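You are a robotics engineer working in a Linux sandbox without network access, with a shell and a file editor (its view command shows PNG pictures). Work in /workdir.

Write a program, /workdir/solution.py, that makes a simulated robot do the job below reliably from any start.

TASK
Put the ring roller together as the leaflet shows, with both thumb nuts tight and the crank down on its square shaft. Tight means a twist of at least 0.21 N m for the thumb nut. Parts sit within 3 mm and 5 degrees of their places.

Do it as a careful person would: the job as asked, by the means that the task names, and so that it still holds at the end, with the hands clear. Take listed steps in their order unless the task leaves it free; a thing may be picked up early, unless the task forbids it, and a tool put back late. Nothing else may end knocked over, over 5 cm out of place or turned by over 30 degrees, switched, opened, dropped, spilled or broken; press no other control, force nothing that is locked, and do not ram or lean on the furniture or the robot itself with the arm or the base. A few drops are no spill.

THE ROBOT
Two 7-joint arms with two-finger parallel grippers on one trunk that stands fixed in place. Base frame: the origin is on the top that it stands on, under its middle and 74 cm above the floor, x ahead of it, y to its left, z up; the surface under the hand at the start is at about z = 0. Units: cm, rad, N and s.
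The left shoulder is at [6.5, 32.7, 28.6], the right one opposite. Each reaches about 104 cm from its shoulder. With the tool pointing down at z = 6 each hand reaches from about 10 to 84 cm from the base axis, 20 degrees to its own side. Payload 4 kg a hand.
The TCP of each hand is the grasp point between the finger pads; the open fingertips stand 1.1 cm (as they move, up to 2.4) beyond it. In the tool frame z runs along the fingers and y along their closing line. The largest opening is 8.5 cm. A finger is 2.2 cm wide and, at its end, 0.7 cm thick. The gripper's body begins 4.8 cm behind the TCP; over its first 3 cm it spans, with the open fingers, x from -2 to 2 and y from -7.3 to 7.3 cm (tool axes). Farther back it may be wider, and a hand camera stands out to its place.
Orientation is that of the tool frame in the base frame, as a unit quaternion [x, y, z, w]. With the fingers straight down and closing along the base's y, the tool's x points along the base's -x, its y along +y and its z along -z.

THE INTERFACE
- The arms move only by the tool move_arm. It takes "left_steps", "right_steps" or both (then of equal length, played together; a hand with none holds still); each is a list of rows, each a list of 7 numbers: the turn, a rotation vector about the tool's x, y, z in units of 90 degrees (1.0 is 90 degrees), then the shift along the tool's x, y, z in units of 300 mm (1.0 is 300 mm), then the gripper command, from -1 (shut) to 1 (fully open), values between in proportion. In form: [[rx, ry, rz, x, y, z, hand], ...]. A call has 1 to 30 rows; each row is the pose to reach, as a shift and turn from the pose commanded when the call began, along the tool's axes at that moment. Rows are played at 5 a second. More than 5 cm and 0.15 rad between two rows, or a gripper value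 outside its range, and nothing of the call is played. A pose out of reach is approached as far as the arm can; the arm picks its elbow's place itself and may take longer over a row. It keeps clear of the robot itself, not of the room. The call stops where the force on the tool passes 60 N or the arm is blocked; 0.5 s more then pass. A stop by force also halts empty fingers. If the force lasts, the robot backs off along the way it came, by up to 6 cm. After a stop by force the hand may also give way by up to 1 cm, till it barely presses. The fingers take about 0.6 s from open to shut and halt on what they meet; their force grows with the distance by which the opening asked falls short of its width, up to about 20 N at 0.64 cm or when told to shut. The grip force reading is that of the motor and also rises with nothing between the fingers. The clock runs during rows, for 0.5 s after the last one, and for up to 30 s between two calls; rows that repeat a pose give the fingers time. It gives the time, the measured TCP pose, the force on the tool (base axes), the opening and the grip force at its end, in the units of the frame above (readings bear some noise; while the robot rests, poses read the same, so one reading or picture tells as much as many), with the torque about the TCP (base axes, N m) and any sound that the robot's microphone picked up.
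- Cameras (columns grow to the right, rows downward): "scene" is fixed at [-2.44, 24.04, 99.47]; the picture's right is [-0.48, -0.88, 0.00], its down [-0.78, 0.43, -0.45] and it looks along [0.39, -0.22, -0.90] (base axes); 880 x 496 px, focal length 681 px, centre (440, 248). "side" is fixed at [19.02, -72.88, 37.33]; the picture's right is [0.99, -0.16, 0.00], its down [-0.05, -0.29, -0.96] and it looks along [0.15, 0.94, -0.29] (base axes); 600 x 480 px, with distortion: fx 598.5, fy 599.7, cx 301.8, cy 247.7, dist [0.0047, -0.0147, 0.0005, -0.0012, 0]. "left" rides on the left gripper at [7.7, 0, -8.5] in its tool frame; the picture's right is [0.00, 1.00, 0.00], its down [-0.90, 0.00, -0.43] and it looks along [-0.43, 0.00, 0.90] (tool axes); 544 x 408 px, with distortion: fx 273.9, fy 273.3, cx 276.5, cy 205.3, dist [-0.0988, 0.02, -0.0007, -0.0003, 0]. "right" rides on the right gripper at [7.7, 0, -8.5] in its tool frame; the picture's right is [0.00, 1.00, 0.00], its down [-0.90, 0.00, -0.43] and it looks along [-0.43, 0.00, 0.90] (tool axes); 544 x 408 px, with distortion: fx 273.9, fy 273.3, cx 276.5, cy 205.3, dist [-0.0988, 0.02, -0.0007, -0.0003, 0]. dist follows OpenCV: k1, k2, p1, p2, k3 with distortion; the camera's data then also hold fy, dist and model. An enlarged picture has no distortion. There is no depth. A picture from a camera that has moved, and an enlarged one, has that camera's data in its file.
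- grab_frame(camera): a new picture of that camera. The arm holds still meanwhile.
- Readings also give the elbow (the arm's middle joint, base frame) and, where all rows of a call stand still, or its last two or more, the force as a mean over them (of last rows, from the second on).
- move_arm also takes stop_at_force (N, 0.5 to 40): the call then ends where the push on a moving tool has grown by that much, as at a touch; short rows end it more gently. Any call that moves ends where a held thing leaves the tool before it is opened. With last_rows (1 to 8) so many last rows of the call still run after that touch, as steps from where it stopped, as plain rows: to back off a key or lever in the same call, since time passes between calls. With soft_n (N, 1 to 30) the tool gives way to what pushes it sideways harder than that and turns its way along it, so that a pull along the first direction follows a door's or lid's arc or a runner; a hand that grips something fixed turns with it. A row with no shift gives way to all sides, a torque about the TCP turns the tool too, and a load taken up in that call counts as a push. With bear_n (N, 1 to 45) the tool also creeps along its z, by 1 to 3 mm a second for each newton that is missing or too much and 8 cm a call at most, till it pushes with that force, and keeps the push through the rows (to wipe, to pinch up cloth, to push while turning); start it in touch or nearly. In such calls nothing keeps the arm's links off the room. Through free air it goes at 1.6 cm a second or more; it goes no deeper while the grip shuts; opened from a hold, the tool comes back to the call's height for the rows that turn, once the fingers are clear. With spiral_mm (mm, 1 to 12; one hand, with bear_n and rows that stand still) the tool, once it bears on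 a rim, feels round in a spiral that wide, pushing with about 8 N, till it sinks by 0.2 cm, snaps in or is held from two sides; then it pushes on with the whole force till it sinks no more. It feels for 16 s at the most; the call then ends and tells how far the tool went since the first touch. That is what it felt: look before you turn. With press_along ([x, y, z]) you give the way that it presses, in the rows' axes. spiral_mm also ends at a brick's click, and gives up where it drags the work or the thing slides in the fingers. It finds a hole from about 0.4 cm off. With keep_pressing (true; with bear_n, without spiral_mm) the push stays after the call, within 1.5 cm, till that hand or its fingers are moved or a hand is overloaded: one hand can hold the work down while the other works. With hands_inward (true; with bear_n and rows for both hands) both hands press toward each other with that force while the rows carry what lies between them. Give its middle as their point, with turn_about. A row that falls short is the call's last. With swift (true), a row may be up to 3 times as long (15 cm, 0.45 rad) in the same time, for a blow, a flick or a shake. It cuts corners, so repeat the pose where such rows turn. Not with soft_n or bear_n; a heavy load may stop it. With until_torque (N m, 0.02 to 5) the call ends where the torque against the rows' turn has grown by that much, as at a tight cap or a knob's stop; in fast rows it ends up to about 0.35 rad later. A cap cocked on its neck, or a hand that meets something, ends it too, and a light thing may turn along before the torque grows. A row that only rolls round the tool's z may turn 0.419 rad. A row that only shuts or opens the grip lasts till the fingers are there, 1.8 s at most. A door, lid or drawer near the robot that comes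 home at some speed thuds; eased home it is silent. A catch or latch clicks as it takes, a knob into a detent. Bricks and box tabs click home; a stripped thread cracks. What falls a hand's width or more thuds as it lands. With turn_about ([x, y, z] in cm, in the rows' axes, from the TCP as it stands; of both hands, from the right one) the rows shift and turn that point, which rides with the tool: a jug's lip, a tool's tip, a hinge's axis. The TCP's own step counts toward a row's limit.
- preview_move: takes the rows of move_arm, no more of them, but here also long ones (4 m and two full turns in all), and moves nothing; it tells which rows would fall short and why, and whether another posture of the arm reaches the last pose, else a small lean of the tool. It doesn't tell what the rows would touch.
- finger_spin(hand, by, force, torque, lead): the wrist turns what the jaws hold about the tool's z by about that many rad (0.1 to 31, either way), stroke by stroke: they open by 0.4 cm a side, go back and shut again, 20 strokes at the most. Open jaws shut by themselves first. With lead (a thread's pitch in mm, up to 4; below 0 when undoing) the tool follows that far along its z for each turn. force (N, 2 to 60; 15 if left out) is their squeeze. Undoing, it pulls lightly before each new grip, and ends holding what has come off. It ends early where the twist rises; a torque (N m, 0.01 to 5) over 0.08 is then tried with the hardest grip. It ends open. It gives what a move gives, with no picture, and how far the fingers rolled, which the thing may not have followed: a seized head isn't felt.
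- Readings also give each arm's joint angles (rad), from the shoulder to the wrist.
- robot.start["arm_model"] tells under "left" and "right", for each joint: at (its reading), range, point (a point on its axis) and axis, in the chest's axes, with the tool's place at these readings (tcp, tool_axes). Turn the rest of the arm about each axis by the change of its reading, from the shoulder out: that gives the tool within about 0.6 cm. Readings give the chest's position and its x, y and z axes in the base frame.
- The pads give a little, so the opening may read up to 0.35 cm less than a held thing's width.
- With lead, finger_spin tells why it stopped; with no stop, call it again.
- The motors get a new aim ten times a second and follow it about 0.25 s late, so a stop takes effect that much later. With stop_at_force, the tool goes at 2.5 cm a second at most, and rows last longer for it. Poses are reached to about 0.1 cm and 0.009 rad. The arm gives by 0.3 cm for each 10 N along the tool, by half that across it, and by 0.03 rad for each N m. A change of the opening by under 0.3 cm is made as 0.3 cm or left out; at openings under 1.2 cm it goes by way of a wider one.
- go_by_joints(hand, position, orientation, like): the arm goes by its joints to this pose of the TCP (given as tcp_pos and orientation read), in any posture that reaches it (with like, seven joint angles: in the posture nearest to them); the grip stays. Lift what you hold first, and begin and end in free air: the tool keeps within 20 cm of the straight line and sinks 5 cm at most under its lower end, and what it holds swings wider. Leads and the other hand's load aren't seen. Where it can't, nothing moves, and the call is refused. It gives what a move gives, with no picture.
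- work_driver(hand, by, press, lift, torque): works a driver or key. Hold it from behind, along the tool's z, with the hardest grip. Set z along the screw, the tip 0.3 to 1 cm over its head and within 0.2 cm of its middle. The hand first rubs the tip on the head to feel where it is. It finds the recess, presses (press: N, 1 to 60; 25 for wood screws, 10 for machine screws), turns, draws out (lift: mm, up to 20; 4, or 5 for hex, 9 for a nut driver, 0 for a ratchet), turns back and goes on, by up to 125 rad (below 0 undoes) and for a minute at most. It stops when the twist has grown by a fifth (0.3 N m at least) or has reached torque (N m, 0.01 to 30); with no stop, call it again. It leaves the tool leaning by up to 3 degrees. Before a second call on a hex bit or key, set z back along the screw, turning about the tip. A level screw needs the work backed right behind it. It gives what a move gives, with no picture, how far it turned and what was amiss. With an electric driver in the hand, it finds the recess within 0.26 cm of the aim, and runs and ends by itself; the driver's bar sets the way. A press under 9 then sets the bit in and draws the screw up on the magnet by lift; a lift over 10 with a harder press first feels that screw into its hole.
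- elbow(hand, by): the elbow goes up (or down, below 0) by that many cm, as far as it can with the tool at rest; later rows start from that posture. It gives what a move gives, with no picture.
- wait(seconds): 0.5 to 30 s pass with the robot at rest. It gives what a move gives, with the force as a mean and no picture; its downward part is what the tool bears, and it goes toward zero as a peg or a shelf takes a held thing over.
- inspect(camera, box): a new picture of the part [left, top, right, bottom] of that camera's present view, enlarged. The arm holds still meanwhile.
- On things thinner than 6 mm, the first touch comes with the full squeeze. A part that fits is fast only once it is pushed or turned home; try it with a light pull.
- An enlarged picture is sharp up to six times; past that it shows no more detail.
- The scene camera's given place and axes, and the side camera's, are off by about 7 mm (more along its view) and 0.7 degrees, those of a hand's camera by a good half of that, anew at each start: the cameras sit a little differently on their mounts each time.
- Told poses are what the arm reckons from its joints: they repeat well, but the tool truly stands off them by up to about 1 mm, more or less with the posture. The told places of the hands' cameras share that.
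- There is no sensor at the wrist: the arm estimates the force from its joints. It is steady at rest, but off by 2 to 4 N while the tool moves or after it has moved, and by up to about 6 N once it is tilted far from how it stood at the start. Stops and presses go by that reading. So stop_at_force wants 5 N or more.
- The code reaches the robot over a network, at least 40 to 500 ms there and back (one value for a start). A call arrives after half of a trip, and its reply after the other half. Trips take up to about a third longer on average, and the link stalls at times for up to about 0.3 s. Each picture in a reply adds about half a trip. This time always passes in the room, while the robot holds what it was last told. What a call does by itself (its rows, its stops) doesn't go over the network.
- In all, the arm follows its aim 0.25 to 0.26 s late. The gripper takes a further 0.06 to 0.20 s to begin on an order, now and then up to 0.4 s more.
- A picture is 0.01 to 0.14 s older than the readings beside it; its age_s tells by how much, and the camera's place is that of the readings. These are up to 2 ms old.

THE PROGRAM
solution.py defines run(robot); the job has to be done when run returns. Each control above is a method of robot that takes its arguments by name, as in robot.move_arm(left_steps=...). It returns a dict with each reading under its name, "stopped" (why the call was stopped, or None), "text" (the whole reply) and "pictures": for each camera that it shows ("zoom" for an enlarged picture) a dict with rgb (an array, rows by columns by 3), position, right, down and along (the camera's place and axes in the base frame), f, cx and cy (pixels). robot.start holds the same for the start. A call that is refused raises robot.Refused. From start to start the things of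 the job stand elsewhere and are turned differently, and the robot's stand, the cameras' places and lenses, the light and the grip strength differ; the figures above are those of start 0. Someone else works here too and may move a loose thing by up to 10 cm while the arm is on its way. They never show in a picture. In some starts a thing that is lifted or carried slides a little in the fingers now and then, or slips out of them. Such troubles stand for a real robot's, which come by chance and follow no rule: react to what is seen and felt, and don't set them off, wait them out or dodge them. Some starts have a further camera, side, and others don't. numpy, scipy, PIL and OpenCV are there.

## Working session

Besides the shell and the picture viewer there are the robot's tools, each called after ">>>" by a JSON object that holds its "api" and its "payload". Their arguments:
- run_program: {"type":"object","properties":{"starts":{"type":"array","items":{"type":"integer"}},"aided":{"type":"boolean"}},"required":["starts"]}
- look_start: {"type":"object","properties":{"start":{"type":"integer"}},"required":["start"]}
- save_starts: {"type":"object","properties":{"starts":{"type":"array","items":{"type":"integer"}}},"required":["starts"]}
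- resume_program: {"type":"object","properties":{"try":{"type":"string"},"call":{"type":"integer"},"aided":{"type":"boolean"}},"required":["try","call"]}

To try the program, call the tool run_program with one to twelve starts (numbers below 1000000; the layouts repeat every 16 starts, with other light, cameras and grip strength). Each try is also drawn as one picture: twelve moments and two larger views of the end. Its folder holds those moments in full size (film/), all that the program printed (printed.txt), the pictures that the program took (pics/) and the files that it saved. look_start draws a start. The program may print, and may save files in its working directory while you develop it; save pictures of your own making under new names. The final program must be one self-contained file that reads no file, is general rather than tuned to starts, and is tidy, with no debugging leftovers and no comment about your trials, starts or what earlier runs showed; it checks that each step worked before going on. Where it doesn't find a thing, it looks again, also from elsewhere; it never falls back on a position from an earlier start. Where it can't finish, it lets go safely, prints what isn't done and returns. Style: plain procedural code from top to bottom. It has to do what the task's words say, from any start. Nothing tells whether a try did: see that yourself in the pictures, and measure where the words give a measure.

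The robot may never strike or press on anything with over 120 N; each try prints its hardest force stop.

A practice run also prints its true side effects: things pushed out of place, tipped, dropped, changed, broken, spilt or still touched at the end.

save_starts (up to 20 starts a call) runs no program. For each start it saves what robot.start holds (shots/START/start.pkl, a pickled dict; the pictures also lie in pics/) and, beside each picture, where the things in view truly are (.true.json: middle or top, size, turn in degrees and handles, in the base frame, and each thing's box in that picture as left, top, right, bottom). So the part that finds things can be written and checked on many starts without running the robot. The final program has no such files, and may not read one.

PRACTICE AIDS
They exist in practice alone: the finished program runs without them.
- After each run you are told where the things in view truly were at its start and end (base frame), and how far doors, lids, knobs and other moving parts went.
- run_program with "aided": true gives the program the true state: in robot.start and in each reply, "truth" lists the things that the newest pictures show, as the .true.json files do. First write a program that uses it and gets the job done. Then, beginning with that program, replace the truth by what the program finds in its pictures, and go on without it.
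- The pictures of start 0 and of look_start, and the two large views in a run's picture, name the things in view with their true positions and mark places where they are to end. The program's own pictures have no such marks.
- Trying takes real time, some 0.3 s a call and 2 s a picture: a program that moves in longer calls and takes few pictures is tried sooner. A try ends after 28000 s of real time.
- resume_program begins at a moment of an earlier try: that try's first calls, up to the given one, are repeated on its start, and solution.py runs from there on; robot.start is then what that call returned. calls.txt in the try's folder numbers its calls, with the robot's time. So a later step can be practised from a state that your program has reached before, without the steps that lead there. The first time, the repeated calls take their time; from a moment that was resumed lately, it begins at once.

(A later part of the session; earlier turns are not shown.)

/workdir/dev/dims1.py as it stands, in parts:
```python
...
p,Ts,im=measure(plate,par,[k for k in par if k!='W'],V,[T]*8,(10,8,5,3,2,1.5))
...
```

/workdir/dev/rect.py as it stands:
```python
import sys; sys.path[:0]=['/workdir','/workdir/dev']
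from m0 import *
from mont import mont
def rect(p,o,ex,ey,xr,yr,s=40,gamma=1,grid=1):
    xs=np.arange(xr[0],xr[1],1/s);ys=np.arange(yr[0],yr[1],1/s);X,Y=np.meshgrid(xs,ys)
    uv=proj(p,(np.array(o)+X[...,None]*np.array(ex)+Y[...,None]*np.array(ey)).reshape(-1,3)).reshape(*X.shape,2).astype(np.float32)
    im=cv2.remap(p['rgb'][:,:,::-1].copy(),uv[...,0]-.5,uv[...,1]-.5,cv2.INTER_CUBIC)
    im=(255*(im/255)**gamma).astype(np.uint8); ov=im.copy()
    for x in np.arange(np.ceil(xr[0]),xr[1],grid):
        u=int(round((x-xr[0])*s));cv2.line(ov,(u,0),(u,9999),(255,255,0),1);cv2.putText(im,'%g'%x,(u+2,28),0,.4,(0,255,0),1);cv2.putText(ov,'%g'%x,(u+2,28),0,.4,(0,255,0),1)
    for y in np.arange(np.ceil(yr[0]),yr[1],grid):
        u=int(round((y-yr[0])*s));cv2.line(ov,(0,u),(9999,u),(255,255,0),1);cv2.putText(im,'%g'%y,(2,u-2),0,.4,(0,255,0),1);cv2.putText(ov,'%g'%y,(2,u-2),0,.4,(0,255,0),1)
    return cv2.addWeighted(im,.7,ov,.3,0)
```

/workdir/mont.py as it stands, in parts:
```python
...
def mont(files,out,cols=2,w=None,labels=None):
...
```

View /workdir/v/a.png

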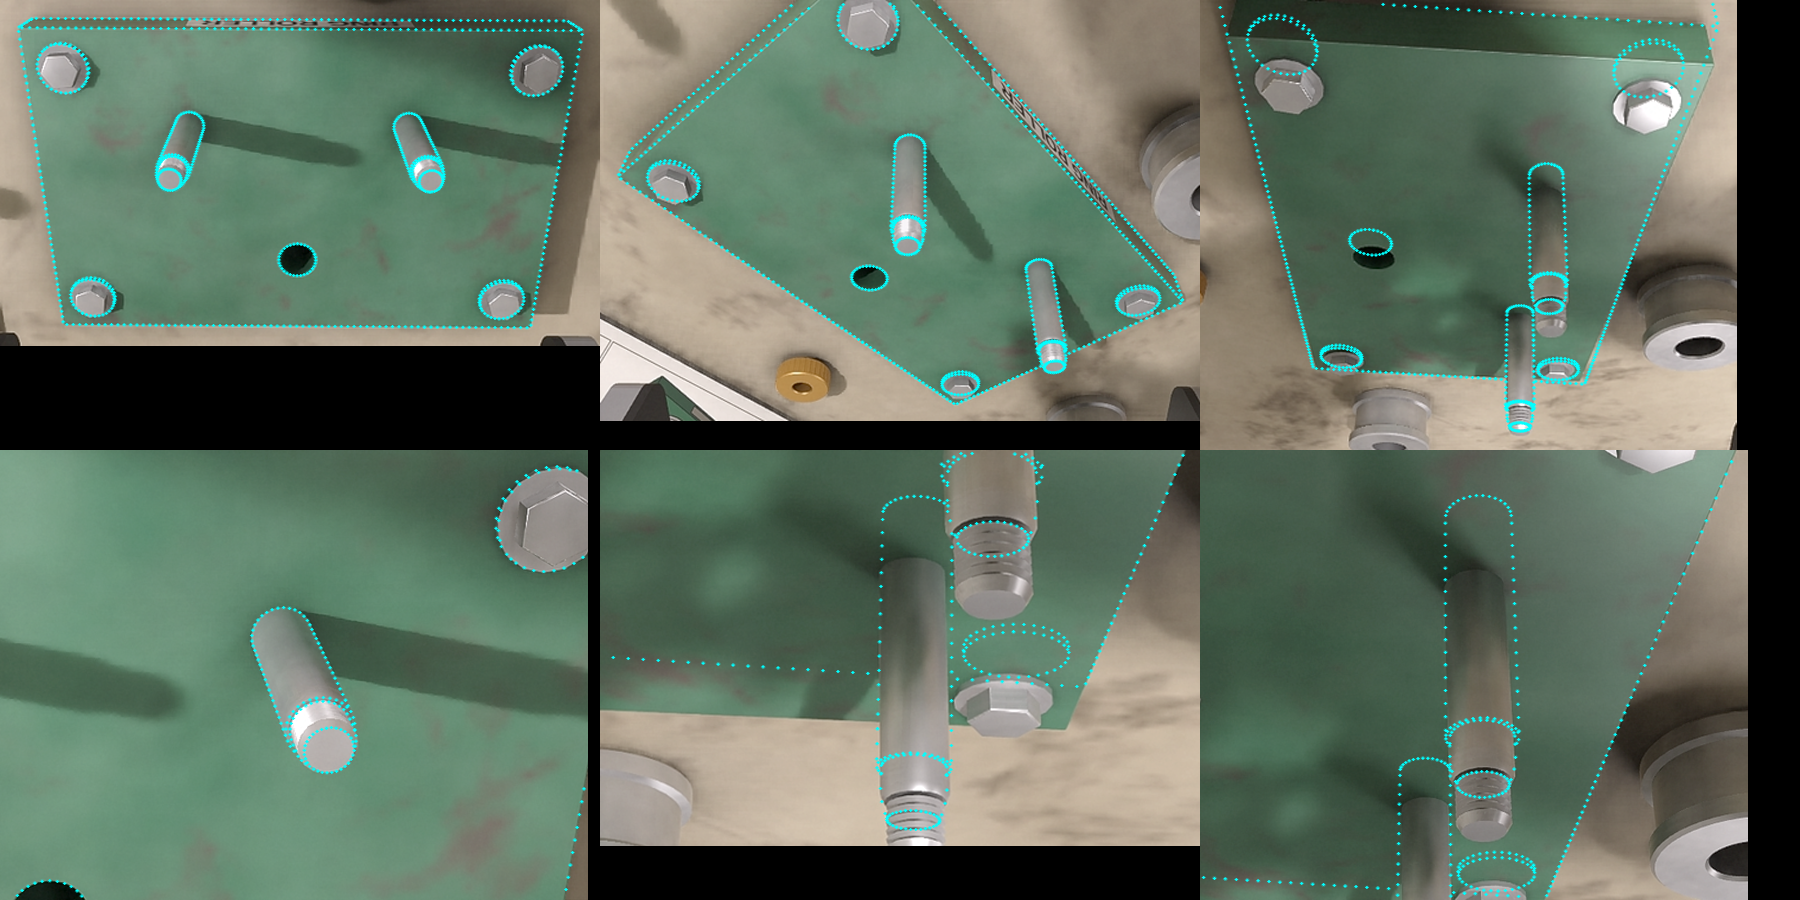

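```bash
cd /workdir; ls -la . src dev runs v | head -150; cat src/*.py
```

```text
.:
total 52
drwxr-xr-x  9 agent agent 4096 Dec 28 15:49 .
drwxr-xr-x 22 root  root  4096 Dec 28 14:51 ..
drwxr-xr-x  3 agent agent 4096 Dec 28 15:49 dev
-rw-r--r--  1 agent agent  822 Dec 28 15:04 mont.py
drwxr-xr-x  2 agent agent 4096 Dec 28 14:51 pics
drwxr-xr-x  7 agent agent 4096 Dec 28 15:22 runs
drwxr-xr-x 44 agent agent 4096 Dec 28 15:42 shots
-rw-r--r--  1 agent agent 1702 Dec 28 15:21 solution.py
drwxr-xr-x  2 agent agent 4096 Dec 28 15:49 src
drwxr-xr-x  3 agent agent 4096 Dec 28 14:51 start0
-rw-r--r--  1 agent agent  769 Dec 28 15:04 truth_table.py
drwxr-xr-x  2 agent agent 4096 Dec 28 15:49 v

dev:
total 44
drwxr-xr-x 3 agent agent 4096 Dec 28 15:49 .
drwxr-xr-x 9 agent agent 4096 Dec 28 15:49 ..
drwxr-xr-x 2 agent agent 4096 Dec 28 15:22 __pycache__
-rw-r--r-- 1 agent agent 1522 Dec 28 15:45 cls.py
-rw-r--r-- 1 agent agent 2235 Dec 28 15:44 colstat.py
-rw-r--r-- 1 agent agent 5182 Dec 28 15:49 dims.py
-rw-r--r-- 1 agent agent  698 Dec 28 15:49 dims1.py
-rw-r--r-- 1 agent agent 4635 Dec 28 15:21 m0.py
-rw-r--r-- 1 agent agent  994 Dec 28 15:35 rect.py

runs:
total 28
drwxr-xr-x 7 agent agent 4096 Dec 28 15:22 .
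drwxr-xr-x 9 agent agent 4096 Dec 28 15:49 ..
drwxr-xr-x 3 agent agent 4096 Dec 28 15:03 002_start1
drwxr-xr-x 4 agent agent 4096 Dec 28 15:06 003_start10
drwxr-xr-x 4 agent agent 4096 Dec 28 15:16 005_start10
drwxr-xr-x 4 agent agent 4096 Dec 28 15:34 006_start0
drwxr-xr-x 4 agent agent 4096 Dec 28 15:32 006_start13

src:
total 16
drwxr-xr-x 2 agent agent 4096 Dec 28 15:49 .
drwxr-xr-x 9 agent agent 4096 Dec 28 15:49 ..
-rw-r--r-- 1 agent agent  960 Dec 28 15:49 10_frames.py
-rw-r--r-- 1 agent agent 2604 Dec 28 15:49 20_shapes.py

v:
total 5536
drwxr-xr-x 2 agent agent    4096 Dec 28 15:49 .
drwxr-xr-x 9 agent agent    4096 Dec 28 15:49 ..
-rw-r--r-- 1 agent agent 1625183 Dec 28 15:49 a.png
-rw-r--r-- 1 agent agent 1734231 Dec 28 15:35 b.png
-rw-r--r-- 1 agent agent 2294635 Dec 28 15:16 c.png
# ---------------------------------------------------------------- poses

def pose(position=(0, 0, 0), rotation=np.eye(3)):
    matrix = np.eye(4)
    matrix[:3, :3], matrix[:3, 3] = rotation, position
    return matrix


def turn(axes, *degrees):
    return pose(rotation=Rotation.from_euler(axes, degrees, degrees=True).as_matrix().reshape(3, 3))


def twist(vector):
    """The pose given by a rotation vector followed by a shift."""
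    return pose(vector[3:], Rotation.from_rotvec(vector[:3]).as_matrix())


def untwist(matrix):
    return np.r_[Rotation.from_matrix(matrix[:3, :3]).as_rotvec(), matrix[:3, 3]]


def raised(matrix, height):
    return pose((0, 0, height)) @ matrix


def carried(matrix, points):
    return np.asarray(points) @ matrix[:3, :3].T + matrix[:3, 3]


def ramp(value, low, high):
    return np.clip((value - low) / (high - low), 0, 1)


def unit(vectors):
    return vectors / (norm(vectors, axis=-1, keepdims=True) + 1e-12)


# ---------------------------------------------------------------- shapes

def edge_marks(start, end, first_normal, second_normal, spacing):
    """Points along an edge: place, direction, the normals of both faces, and the length each stands for."""
    length = norm(end - start)
    count = max(1, round(length / spacing))
    return [np.r_[start + (end - start) * (k + 0.5) / count, (end - start) / length, first_normal, second_normal,
                  length / count] for k in range(count)]


def solid(paint, corners, spacing=0.25):
    """A convex piece of a thing."""
    hull = ConvexHull(corners)
    normals = hull.equations[:, :3]
    marks = []
    for face, neighbours in enumerate(hull.neighbors):
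        for corner, other in enumerate(neighbours):
            if other > face and normals[face] @ normals[other] < 0.9999:
                ends = hull.points[np.delete(hull.simplices[face], corner)]
                marks += edge_marks(*ends, normals[face], normals[other], spacing)
    return dict(paint=paint, corners=hull.points[hull.vertices], marks=np.array(marks),
                planes=np.unique(hull.equations.round(5), axis=0))


def ring(radius, z, x=0.0, y=0.0, sides=32):
    """A level polygon whose mean radius is the given one; four sides give a square of that half width."""
    angles = (np.arange(sides) + 0.5) * 2 * np.pi / sides
    radius *= np.sqrt(2) if sides == 4 else 2 / (1 + np.cos(np.pi / sides))
    return np.c_[x + radius * np.cos(angles), y + radius * np.sin(angles), np.full(sides, z)]


def lathe(paint, profile, x=0.0, y=0.0, sides=32):
    return solid(paint, np.vstack([ring(radius, z, x, y, sides) for radius, z in profile]))


def box(paint, xs, ys, zs, spacing=0.3):
    return solid(paint, list(product(xs, ys, zs)), spacing)


def shape(solids, holes=()):
    """A thing: convex pieces, and the rims of its holes as (corners, 1 if it opens upward else -1)."""
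    marks = [piece["marks"] for piece in solids]
    for corners, side in holes:
        facing = np.array([0.0, 0.0, side])
        marks.append(np.vstack([edge_marks(a, b, facing, facing, 0.2)
                                for a, b in zip(corners, np.roll(corners, 1, axis=0))]))
    paints = [piece["paint"] for piece in solids] + ["hole"] * len(holes)
    corners = np.vstack([piece["corners"] for piece in solids])
    middle = (corners.min(0) + corners.max(0)) / 2
    return dict(solids=solids, holes=holes, marks=np.vstack(marks), corners=corners, middle=middle,
                paints=np.repeat(paints, [len(m) for m in marks]), radius=norm(corners - middle, axis=1).max())
```

```bash
cd /workdir; cat dev/m0.py; cat dev/dims.py; cat dev/cls.py; cat mont.py truth_table.py
```

```text
import numpy as np, cv2, pickle, math
from scipy.spatial.transform import Rotation as Rot
S={}
def init(robot):
    S['robot']=robot; S['r']=robot.start; S['cmd']={}; S['grip']={}; S['pics']=[]
    for h in ('left','right'):
        S['cmd'][h]=pose(h); S['grip'][h]=1.0 if robot.start[h+'_gripper_width']>8.2 else -1.0
def pose(h):
    r=S['r']; T=np.eye(4); T[:3,:3]=Rot.from_quat(r[h+'_orientation']).as_matrix(); T[:3,3]=r[h+'_tcp_pos']; return T
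def mk(p,R=None):
    T=np.eye(4);T[:3,3]=p
    if R is not None:T[:3,:3]=R
    return T
def down(yaw=0,pitch=0,roll=0):
    return Rot.from_euler('z',yaw,degrees=True).as_matrix()@np.diag([-1.,1,-1])@Rot.from_euler('yx',[pitch,roll],degrees=True).as_matrix()
def interp(A,B,step=4.5,ang=0.14):
    rv=Rot.from_matrix(A[:3,:3].T@B[:3,:3]).as_rotvec(); d=B[:3,3]-A[:3,3]
    n=max(1,int(np.ceil(max(np.linalg.norm(d)/step,np.linalg.norm(rv)/ang))))
    return [mk(A[:3,3]+d*k/n,A[:3,:3]@Rot.from_rotvec(rv*k/n).as_matrix()) for k in range(1,n+1)]
def rows(A,Ts,g):
    out=[]
    for T in Ts:
        D=np.linalg.inv(A)@T
        out.append([float(x) for x in (*(Rot.from_matrix(D[:3,:3]).as_rotvec()/(np.pi/2)),*(D[:3,3]/30),g)])
    return out
def go(h,*Ts,g=None,step=4.5,ang=0.14,hold=1,**kw):
    if g is not None: S['grip'][h]=g
    path=[];A=S['cmd'][h]
    for T in Ts: path+=interp(A,T,step,ang);A=T
    path+=[A]*hold
    while path:
        n=18
        part,path=path[:n],path[n:]
        r=S['robot'].move_arm(**{h+'_steps':rows(S['cmd'][h],part,S['grip'][h])},**kw); S['r']=r
        S['cmd'][h]=part[-1]
        if r['stopped'] or np.linalg.norm(pose(h)[:3,3]-part[-1][:3,3])>1.0:
            print('STOP',r['stopped'],pose(h)[:3,3],part[-1][:3,3]); print(other(r)); S['cmd'][h]=pose(h); break
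    return r
def other(r):
    return [l for l in r['text'].split('\n') if not l.startswith(('left_','right_','chest','clock'))]
def snap(cam,box=None,tag=''):
    r=S['robot'].grab_frame(camera=cam) if box is None else S['robot'].inspect(camera=cam,box=[int(b) for b in box])
    p=dict(r['pictures'][cam if box is None else 'zoom']); p['cam']=cam;p['tag']=tag;p['truth']=r.get('truth');p['T']={h:pose(h) for h in('left','right')};p['w']={h:S['r'][h+'_gripper_width'] for h in('left','right')}
    S['pics'].append(p); return p
def save():
    pickle.dump(S['pics'],open('pics.pkl','wb'))
def proj(p,X):
    d=np.atleast_2d(X)-p['position']; c=np.stack([d@p['right'],d@p['down'],d@p['along']],1)
    x=c[:,0]/c[:,2];y=c[:,1]/c[:,2]
    if 'dist' in p:
        k1,k2,p1,p2,k3=p['dist'];r2=x*x+y*y;f=1+k1*r2+k2*r2*r2
        x,y=x*f+2*p1*x*y+p2*(r2+2*x*x),y*f+p1*(r2+2*y*y)+2*p2*x*y
    return np.stack([p['cx']+p['f']*x,p['cy']+p.get('fy',p['f'])*y],1)
CAM=np.eye(4);CAM[:3,0]=[0,1,0];CAM[:3,1]=[-.902,0,-.4317];CAM[:3,2]=[-.4317,0,.902];CAM[:3,3]=[7.7,0,-8.5]
def look_pose(target,yaw,elev,dist):
    "camera looks at target from the side given by yaw (0: from the robot), elev degrees from vertical"
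    R=down(yaw,-(elev-25.57))
    a=R@CAM[:3,2]
    c=np.array(target)-a*dist
    return mk(c-R@CAM[:3,3],R)
def zoom_at(h,X,size,tag=''):
    C=pose(h)@CAM; d=np.linalg.inv(C)@np.r_[X,1]
    u=276.5+273.9*d[0]/d[2];v=205.3+273.9*d[1]/d[2];s=273.9*size/d[2]/2
    return snap(h,[max(0,u-s*4/3),max(0,v-s),min(544,u+s*4/3),min(408,v+s)],tag)
L1,L2,L3=42.08,31.44,30.95
SH={'left':np.array([6,33,28.57]),'right':np.array([6,-33,28.57])}
def ik(h,T):
    R=T[:3,:3]; d=T[:3,3]-L3*R[:,2]-SH[h]; D=np.linalg.norm(d); az=np.arctan2(d[1],d[0])
    q4=np.pi-np.arccos(np.clip((L1**2+L2**2-D*D)/(2*L1*L2),-1,1))
    q2=np.arctan2(np.hypot(d[0],d[1]),d[2])-np.arccos(np.clip((L1**2+D*D-L2**2)/(2*L1*D),-1,1))
    M=Rot.from_euler('ZY',[az,q2+q4]).as_matrix().T@R@np.diag([-1,-1,1.])
    s=1 if M[0,2]>=0 else -1
    return np.array([az,q2,0,q4,np.arctan2(s*M[1,2],s*M[0,2]),s*np.arccos(np.clip(M[2,2],-1,1)),np.arctan2(s*M[2,1],-s*M[2,0])])
SG={'left':np.array([-1,1,1,1,1,1,1]),'right':np.array([1,1,-1,1,-1,1,-1])}
def fkR(q):
    return (Rot.from_euler('ZYZ',q[:3])*Rot.from_euler('YZY',q[3:6])*Rot.from_euler('z',q[6]+np.pi)).as_matrix()
def travel(h,B,**kw):
    A=S['cmd'][h]; qa=ik(h,A);qb=ik(h,B)
    n=int(max(np.abs(qa-qb).sum()/0.5,np.linalg.norm(A[:3,3]-B[:3,3])/10))+1
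    return go(h,*[mk(A[:3,3]+(B[:3,3]-A[:3,3])*k/n,fkR(qa+(qb-qa)*k/n)) for k in range(1,n+1)],**kw)
def rep(h,tag=''):
    r=S['r']; e=S['cmd'][h]; p=pose(h)
    print(tag,h,'model',ik(h,p).round(2),'real',(np.array(r[h+'_joint angles'])*SG[h]).round(2),'elbow',r[h+'_elbow'],'err',(p[:3,3]-e[:3,3]).round(2),Rot.from_matrix(p[:3,:3]@e[:3,:3].T).as_rotvec().round(3),'F',r[h+'_force'],'t',r['clock'])
import sys,pickle,cv2,numpy as np
sys.path[:0]=['/workdir','/workdir/dev']
from itertools import product
from numpy.linalg import inv,norm
from scipy.spatial import ConvexHull,cKDTree
from scipy.spatial.transform import Rotation
from scipy.optimize import least_squares
from mont import mont
for f in ('10_frames','20_shapes'): exec(open(f'/workdir/src/{f}.py').read())
def mkview(p):
    rgb=cv2.GaussianBlur(p['rgb'].astype(np.float32),(0,0),.8)
    return dict(pose=pose(p['position'],np.c_[p['right'],p['down'],p['along']]),f=p['f'],c=np.array([p['cx'],p['cy']]),rgb=p['rgb'],
      tones=np.dstack([2*(rgb[...,0]-rgb[...,1]),2*(rgb[...,1]-rgb[...,2]),rgb.mean(2)]))
def project(view,X):
    c=(X-view['pose'][:3,3])@view['pose'][:3,:3]; return view['c']+view['f']*c[:,:2]/c[:,2:]
def hidden(sh,pts,eye):
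    d=eye-pts;out=np.zeros(len(pts),bool)
    for s in sh['solids']:
        a=pts@s['planes'][:,:3].T+s['planes'][:,3]+.015;b=d@s['planes'][:,:3].T
        t=-a/np.where(np.abs(b)<1e-9,1e-9,b)
        out|=np.where(b<0,t,0).max(1)<np.where(b>=0,t,1).min(1)
    return out
def marks(view,sh,T):
    m=sh['marks'];eye=carried(inv(T),view['pose'][:3,3]);d=unit(eye-m[:,:3])
    a=(d*m[:,6:9]).sum(1);b=(d*m[:,9:12]).sum(1);dot=(m[:,6:9]*m[:,9:12]).sum(1)
    k=((a>0)!=(b>0))|((a>.1)&(b>.1)&((dot<.87)|(sh['paints']=='hole')))
    m=m[k];m=m[~hidden(sh,m[:,:3],eye)]
    X=carried(T,m[:,:3]);uv=project(view,X);t=unit(project(view,X+.01*m[:,3:6]@T[:3,:3].T)-uv)
    H,W=view['rgb'].shape[:2];k=(uv>3).all(1)&(uv[:,0]<W-3)&(uv[:,1]<H-3)
    return X[k],uv[k],np.c_[t[:,1],-t[:,0]][k]
def edges(view,uv,n,sig):
    R=int(2.5*sig)+2;s=np.arange(-R,R+1);t=np.c_[n[:,1],-n[:,0]]
    pr=0
    for o in(-1.5,0,1.5):
        q=((uv+o*t)[:,None]+s[:,None]*n[:,None]-.5).astype(np.float32);pr=pr+cv2.remap(view['tones'],q,None,cv2.INTER_LINEAR,borderMode=cv2.BORDER_REPLICATE)/3
    G=norm(np.gradient(pr,axis=1),axis=2)/(pr[...,2].mean(1,keepdims=True)+20)
    pk=(G[:,1:-1]>=G[:,:-2])&(G[:,1:-1]>G[:,2:]);st=G**2/(G**2+.03**2)
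    sc=pk*st[:,1:-1]*np.exp(-.5*(s[1:-1]/sig)**2);i=sc.argmax(1)+1;r=np.arange(len(i))
    a,b,c=G[r,i-1],G[r,i],G[r,i+1]
    return s[i]+np.clip(.5*(a-c)/(a-2*b+c-1e-9),-.5,.5),st[r,i]*pk[r,i-1]
def fit(view,sh,T,sigs=(14,10,8,6,4,3,2,2,1.5,1.5),prior=(.02,.02,.05,.5,.5,.5)):
    T0=T
    for sig in sigs:
        X,uv,n=marks(view,sh,T);d,w=edges(view,uv,n,sig);c=carried(T,sh['middle'])
        g=np.stack([((project(view,X+e*.01)-uv)*n).sum(1)/.01 for e in np.eye(3)],1);J=np.c_[np.cross(X-c,g),g]
        off=np.r_[untwist(T@inv(T0))[:3],c-carried(T0,sh['middle'])];x=np.zeros(6);P=np.diag(1/np.array(prior)**2)
        for _ in range(4):
            ww=w/(1+((d-J@x)/(.6*sig))**2)/sig**2*.3
            x=np.linalg.solve(J.T@(ww[:,None]*J)+P,J.T@(ww*d)-P@off)
        T=pose(c)@twist(x)@pose(-c)@T
    return T
def draw(view,sh,T,pad=15,W=600):
    X,uv,n=marks(view,sh,T);lo=np.maximum(uv.min(0)-pad,0).astype(int);hi=(uv.max(0)+pad).astype(int)
    im=view['rgb'][lo[1]:hi[1],lo[0]:hi[0],::-1];k=min(W/im.shape[1],W*.75/im.shape[0]);im=cv2.resize((255*(im/255)**.75).astype(np.uint8),None,fx=k,fy=k,interpolation=cv2.INTER_CUBIC)
    for q in (uv-lo)*k-.5: cv2.circle(im,(int(q[0]*8),int(q[1]*8)),8,(255,255,0),-1,cv2.LINE_AA,3)
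    return im
def measure(make,par,free,views,Ts,rounds=(5,3,2,1.5)):
    par=dict(par);Ts=[fit(v,make(**par),T) for v,T in zip(views,Ts)]
    for sig in rounds:
        sh=make(**par);obs=[]
        for v,T in zip(views,Ts):
            X,uv,n=marks(v,sh,T);d,w=edges(v,uv,n,sig);obs.append((X,uv,n,d,w))
        Js=[]
        shs=[make(**{**par,k:par[k]+.004}) for k in free]
        for i,(v,T,(X,uv,n,d,w)) in enumerate(zip(views,Ts,obs)):
            J=np.zeros((len(X),len(free)+6*len(views)))
            for j,s2 in enumerate(shs):
                X2,uv2,n2=marks(v,s2,T);dist,k=cKDTree(np.c_[X2,.2*np.abs(n2)]).query(np.c_[X,.2*np.abs(n)]);col=((uv2[k]-uv)*n).sum(1)/.004
                J[:,j]=np.where(dist<.02,col,0)
            c=carried(T,sh['middle']);g=np.stack([((project(v,X+e*.01)-uv)*n).sum(1)/.01 for e in np.eye(3)],1)
            J[:,len(free)+6*i:len(free)+6*i+6]=np.c_[np.cross(X-c,g),g];Js.append(J)
        J=np.vstack(Js);d=np.concatenate([o[3] for o in obs]);w=np.concatenate([o[4] for o in obs]);x=np.zeros(J.shape[1])
        P=np.diag(1/np.r_[[.1]*len(free),[.01,.01,.02,.3,.3,.3]*len(views)]**2)
        for _ in range(6):
            ww=w/(1+((d-J@x)/(.5*sig))**2);A=J.T@(ww[:,None]*J)+P;x=np.linalg.solve(A,J.T@(ww*d))
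        for j,k in enumerate(free):par[k]+=x[j]
        for i in range(len(views)):
            c=carried(Ts[i],sh['middle']);Ts[i]=pose(c)@twist(x[len(free)+6*i:][:6])@pose(-c)@Ts[i]
    sd=np.sqrt(np.diag(inv(A)))
    print(' '.join(f'{k}={par[k]:.3f}({sd[j]*1e3:.0f})' for j,k in enumerate(free)),'| med',np.median(np.abs(d[w>.5])).round(2))
    print('   ',[tuple(T[:3,3].round(2).tolist()) for T in Ts])
    return par,Ts,[draw(v,make(**par),T) for v,T in zip(views,Ts)]
A=pickle.load(open('/workdir/runs/005_start10/pics.pkl','rb'));P=pickle.load(open('/workdir/runs/006_start0/pics.pkl','rb'));Q=pickle.load(open('/workdir/runs/006_start13/pics.pkl','rb'))
import sys,glob,json,os; sys.path[:0]=['/workdir/dev']
from rect import *
def ramp(x,a,b): return np.clip((x-a)/(b-a),0,1)
def classes(C):
    u,v,l=C[...,0],C[...,1],C[...,2];w=.45*u+.89*v
    green=ramp(-u+.4*np.minimum(v,0)*1,.08,.24)
    red=ramp(u-.6*np.maximum(v,0),.2,.5)
    rich=ramp(v,.28,.5)
    gold=ramp(v-4*u,-.15,.15)
    return dict(green=green,red=red,yellow=rich*gold*(1-green),bronze=rich*(1-gold)*(1-red),wood=ramp(w,.07,.15)*(1-rich)*(1-red)*ramp(u,.04,.1),
      steel=ramp(-w,.05,.12)*(1-green)*ramp(l,-.95,-.7),dark=ramp(-l,.6,.95)*ramp(w,.08,-.02)*(1-green))
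COL=dict(green=(0,200,0),red=(0,0,255),yellow=(0,255,255),bronze=(0,120,255),wood=(255,0,255),steel=(255,255,255),dark=(255,80,0))
ims=[]
for s,cam in [(0,'right'),(12,'scene'),(13,'right'),(35,'left'),(41,'right'),(7,'scene')]:
    p=pickle.load(open(f'shots/{s}/start.pkl','rb'))['pictures'][cam]
    L=np.log(cv2.GaussianBlur(p['rgb'].astype(np.float32),(0,0),.8)+4)
    C=np.dstack([L[...,0]-L[...,1],L[...,1]-L[...,2],L.mean(2)])
    g=np.array([[x,y,0] for x in range(15,48) for y in range(-45,55)]);uv=proj(p,g).astype(int)
    ok=(uv[:,0]>0)&(uv[:,0]<544)&(uv[:,1]>0)&(uv[:,1]<(230 if cam!='scene' else 490))&(np.abs(g[:,1]-p['position'][1])<35)
    m=np.median(C[uv[ok,1],uv[ok,0]],0)
    o=sum(k[...,None]*np.array(COL[n]) for n,k in classes(C-m).items()).clip(0,255).astype(np.uint8)
    sl=np.s_[:300,:544] if cam!='scene' else np.s_[100:400,180:724]
    ims+= [p['rgb'][:,:,::-1][sl],o[sl]]
mont(ims,'v/a.png',4,450,['']*12)
import sys,cv2,numpy as np
def mont(files,out,cols=2,w=None,labels=None):
    ims=[cv2.imread(f) if isinstance(f,str) else f for f in files]
    if w: ims=[cv2.resize(i,(w,int(i.shape[0]*w/i.shape[1])),interpolation=cv2.INTER_AREA if w<i.shape[1] else cv2.INTER_CUBIC) for i in ims]
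    H=max(i.shape[0] for i in ims);W=max(i.shape[1] for i in ims)
    rows=(len(ims)+cols-1)//cols
    M=np.zeros((rows*H,cols*W,3),np.uint8)
    for k,i in enumerate(ims):
        i=i.copy()
        lab=labels[k] if labels else (files[k] if isinstance(files[k],str) else str(k))
        cv2.putText(i,lab[-40:],(3,14),0,0.45,(0,255,255),1)
        M[k//cols*H:k//cols*H+i.shape[0],k%cols*W:k%cols*W+i.shape[1]]=i
    cv2.imwrite(out,M)
if __name__=='__main__':
    mont(sys.argv[4:],sys.argv[1],int(sys.argv[2]),int(sys.argv[3]) or None)
import json,glob,sys,pickle
import numpy as np
for s in map(int,sys.argv[1:]):
    seen={}
    for f in sorted(glob.glob(f'shots/{s}/pics/*.true.json')):
        for t in json.load(open(f))['things']:
            seen[(t['name'],tuple(t['centre']))]=t
    d=pickle.load(open(f'shots/{s}/start.pkl','rb'))
    print('== start',s,list(d['pictures']),'scene',d['pictures']['scene']['position'],d['pictures']['scene']['f'],'L',d['left_tcp_pos'],'R',d['right_tcp_pos'],d['chest position'], d['pictures']['left']['f'])
    for k in sorted(seen):
        t=seen[k]
        print('  ',t['name'].ljust(22),t['centre'],t['size'],'yaw',t['yaw'],'tilt',t['tilt'],t['foot_top_z'],{a:b for a,b in t.items() if a not in('name','centre','size','yaw','tilt','foot_top_z','box')} or '')
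```

View /workdir/start0/pics/000_scene.png

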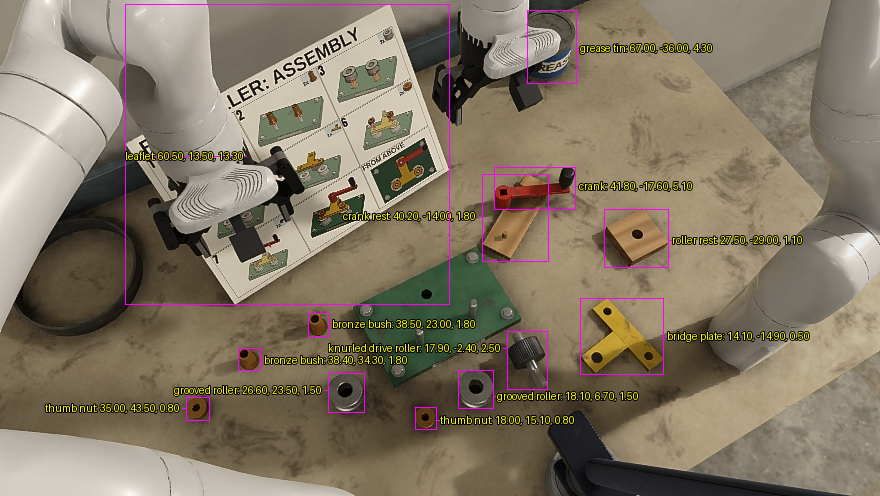

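```bash
cd /workdir; cat dev/dims1.py; cat solution.py; python3 truth_table.py 0 10; ls runs/005_start10 runs/005_start10/* | head -40; python3 -c "
import pickle,sys
sys.path[:0]=['/workdir']
from mont import mont
A=pickle.load(open('runs/005_start10/pics.pkl','rb'))
mont([p['rgb'][:,:,::-1].copy() for p in A[:51]],'v/a.png',8,240,[str(i) for i in range(51)])
"
```

```text
from dims import *
out=[]
def plate(top,W,D,px,py,hy,hr,pr,sh,sr,st,tr,ch,bx,by,wr,wt):
    s=[box('g',(-D,D),(-W,W),(0,top))]
    for y in(-px,px): s+=[lathe('s',[(pr,top),(pr,sh)],py,y),lathe('s',[(sr,sh),(sr,st-ch),(tr,st)],py,y)]
    for x,y in product((-by,by),(-bx,bx)): s+=[lathe('s',[(wr,top),(wr,top+wt)],x,y)]
    return shape(s,[(ring(hr,top,hy,0),1)])
par=dict(top=1.8,W=11,D=7,px=4.5,py=-3,hy=3.5,hr=.83,pr=.6,sh=6,sr=.5,st=7.4,tr=.4,ch=.15,bx=9.5,by=5.5,wr=1,wt=.15)
V=[mkview(A[i]) for i in(1,6,11,16,26,2,27,28)]
T=pose((26.5,.5,0))
p,Ts,im=measure(plate,par,[k for k in par if k!='W'],V,[T]*8,(10,8,5,3,2,1.5))
mont([im[i] for i in (0,2,4,5,6,7)],'/workdir/v/a.png',3,None,['']*6)
import sys,time; sys.path.insert(0,'/workdir/dev')
from m0 import *
np.set_printoptions(suppress=True,linewidth=200)
def run(robot):
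    init(robot); t0=time.time()
    travel('left',mk([20,65,30],down(180)));rep('left')
    rng=np.random.default_rng(1)
    h='right'
    for i in range(22):
        while True:
            T=mk([rng.uniform(18,40),rng.uniform(-55,20),rng.uniform(14,22)],down(rng.uniform(0,360),rng.choice([0,0,rng.uniform(-45,45)])))
            q=ik(h,T)
            if abs(q[6])<2.7 and .4<q[3]<2.35 and abs(q[5])<1.9 and np.linalg.norm(T[:2,3]-SH[h][:2])>25: break
        travel(h,T); rep(h,str(i))
        if i%5==4:
            S['r']=robot.elbow(hand=h,by=20); rep(h,'elbow');print(other(S['r']))
    print('real',time.time()-t0); t0=time.time()
    tr={t['name']:t for t in robot.start['truth']}
    for name,sz in (('knurled drive roller',11),('crank',15),('crank rest',18),('roller rest',10)):
        c=tr[name]['centre']
        az=np.degrees(np.arctan2(c[1]+33,c[0]-6))
        for yaw,el in ((180,0),(180,35),(90,35),(270,35)):
            T=look_pose(c,yaw+az,el,30)
            q=ik(h,T)
            if q[3]>2.45 or abs(q[5])>2 or (T@CAM)[0,3]>50: continue
            travel(h,T); rep(h,name)
            zoom_at(h,c,sz,name)
    print('real',time.time()-t0); t0=time.time()
    travel(h,mk([35,-15,14],down(180)));rep(h)
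    R=down(270,-50); travel('left',mk([35,18,18],R));rep('left')
    for g in (1,0.2,-0.4,-1):
        go(h,mk([35,-15,14],down(90)),g=g,hold=4); zoom_at('left',[35,-15,19],20,'w%.2f'%S['r']['right_gripper_width'])
    go(h,mk([35,-15,14],down(180)),g=-1,hold=4); zoom_at('left',[35,-15,24],28,'w%.2f'%S['r']['right_gripper_width'])
    save()
== start 0 ['scene', 'right', 'left', 'side'] scene [-2.44 24.04 99.47] 681.4 L [38.17, 25.79, 35.36] R [45.1, -8.97, 28.23] [-0.02, 0.0, 28.57] 273.9
   bridge plate           [14.1, -14.9, 0.5] [12.4, 9.7, 1.0] yaw 9.0 tilt 0 [0.0, 1.0] 
   bronze bush            [38.4, 34.3, 1.8] [2.9, 2.9, 3.5] yaw 13.0 tilt 0 [0.0, 3.5] 
   bronze bush            [38.5, 23.0, 1.8] [2.9, 2.9, 3.5] yaw 132.0 tilt 0 [0.0, 3.5] 
   crank                  [41.8, -17.6, 5.1] [12.6, 2.8, 7.8] yaw -112.0 tilt 0 [1.2, 9.0] 
   crank rest             [40.2, -14.0, 1.8] [15.0, 5.2, 3.6] yaw -58.0 tilt 0 [0.0, 3.6] 
   grease tin             [67.0, -36.0, 4.3] [9.9, 9.9, 8.5] yaw -102.0 tilt 0 [0.0, 8.5] 
   grooved roller         [18.1, 6.7, 1.5] [5.0, 5.0, 3.0] yaw 41.0 tilt 0 [0.0, 3.0] 
   grooved roller         [26.6, 23.5, 1.5] [5.0, 5.0, 3.0] yaw 37.0 tilt 0 [0.0, 3.0] 
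   knurled drive roller   [17.9, -2.4, 2.5] [5.0, 5.0, 8.9] yaw 85.0 tilt 90 [-0.9, 5.8] 
   leaflet                [60.5, 13.5, 13.3] [42.0, 19.3, 26.5] yaw -82.0 tilt 0 [0.0, 26.5] 
   roller rest            [27.5, -29.0, 1.1] [7.2, 7.2, 2.2] yaw -90.0 tilt 0 [0.0, 2.2] 
   thumb nut              [18.0, 15.1, 0.8] [3.0, 3.0, 1.5] yaw 177.0 tilt 0 [0.0, 1.5] 
   thumb nut              [35.0, 43.5, 0.8] [3.0, 3.0, 1.5] yaw -82.0 tilt 0 [0.0, 1.5] 
== start 10 ['scene', 'right', 'left', 'side'] scene [ -0.48  -0.19 103.89] 681.4 L [41.81, 19.25, 30.48] R [43.6, -14.71, 33.94] [-0.01, 0.01, 28.57] 273.9
   bridge plate           [11.2, -17.0, 0.5] [12.4, 9.7, 1.0] yaw -98.0 tilt 0 [0.0, 1.0] 
   bronze bush            [28.7, 28.3, 1.8] [2.9, 2.9, 3.5] yaw -164.0 tilt 0 [0.0, 3.5] 
   bronze bush            [30.3, 33.2, 1.8] [2.9, 2.9, 3.5] yaw -172.0 tilt 0 [0.0, 3.5] 
   crank                  [37.8, -33.7, 2.9] [12.6, 2.8, 7.8] yaw -173.0 tilt 14 [-2.4, 8.2] 
   crank rest             [35.5, -22.5, 1.8] [15.0, 5.2, 3.6] yaw -90.0 tilt 0 [0.0, 3.6] 
   grease tin             [62.0, -41.0, 4.3] [9.9, 9.9, 8.5] yaw -102.0 tilt 0 [0.0, 8.5] 
   grooved roller         [14.9, 5.7, 1.5] [5.0, 5.0, 3.0] yaw 143.0 tilt 0 [0.0, 3.0] 
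   grooved roller         [29.6, 20.8, 1.5] [5.0, 5.0, 3.0] yaw -92.0 tilt 0 [0.0, 3.0] 
   knurled drive roller   [25.7, -22.0, 4.5] [5.0, 5.0, 8.9] yaw -155.0 tilt 0 [0.0, 8.9] 
   leaflet                [53.4, 3.2, 13.3] [42.0, 19.3, 26.5] yaw -90.0 tilt 0 [0.0, 26.5] 
   rolled steel ring      [58.9, 47.9, 2.4] [19.3, 19.3, 1.6] yaw -79.0 tilt 0 [1.6, 3.2] 
   rolled steel ring      [59.0, 48.0, 0.8] [19.3, 19.3, 1.6] yaw -90.0 tilt 0 [0.0, 1.6] 
   roller rest            [22.5, -34.0, 1.1] [7.2, 7.2, 2.2] yaw -90.0 tilt 0 [0.0, 2.2] 
   thumb nut              [4.7, 8.5, 0.8] [3.0, 3.0, 1.5] yaw 134.0 tilt 0 [0.0, 1.5] 
   thumb nut              [39.3, 5.7, 0.8] [3.0, 3.0, 1.5] yaw -162.0 tilt 0 [0.0, 1.5] 
runs/005_start10/calls.txt
runs/005_start10/film.png
runs/005_start10/pics.pkl
runs/005_start10/printed.txt
runs/005_start10/solution.py

runs/005_start10:
calls.txt
film
film.png
pics
pics.pkl
printed.txt
solution.py

runs/005_start10/film:
00_0s.png
01_11s.png
02_18s.png
03_34s.png
04_44s.png
05_49s.png
06_62s.png
07_69s.png
08_84s.png
09_97s.png
10_103s.png
11_113s.png

runs/005_start10/pics:
000_left.json
000_left.png
000_right.json
000_right.png
000_scene.json
000_scene.png
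000_side.json
000_side.png
004_right.json
004_right.png
```

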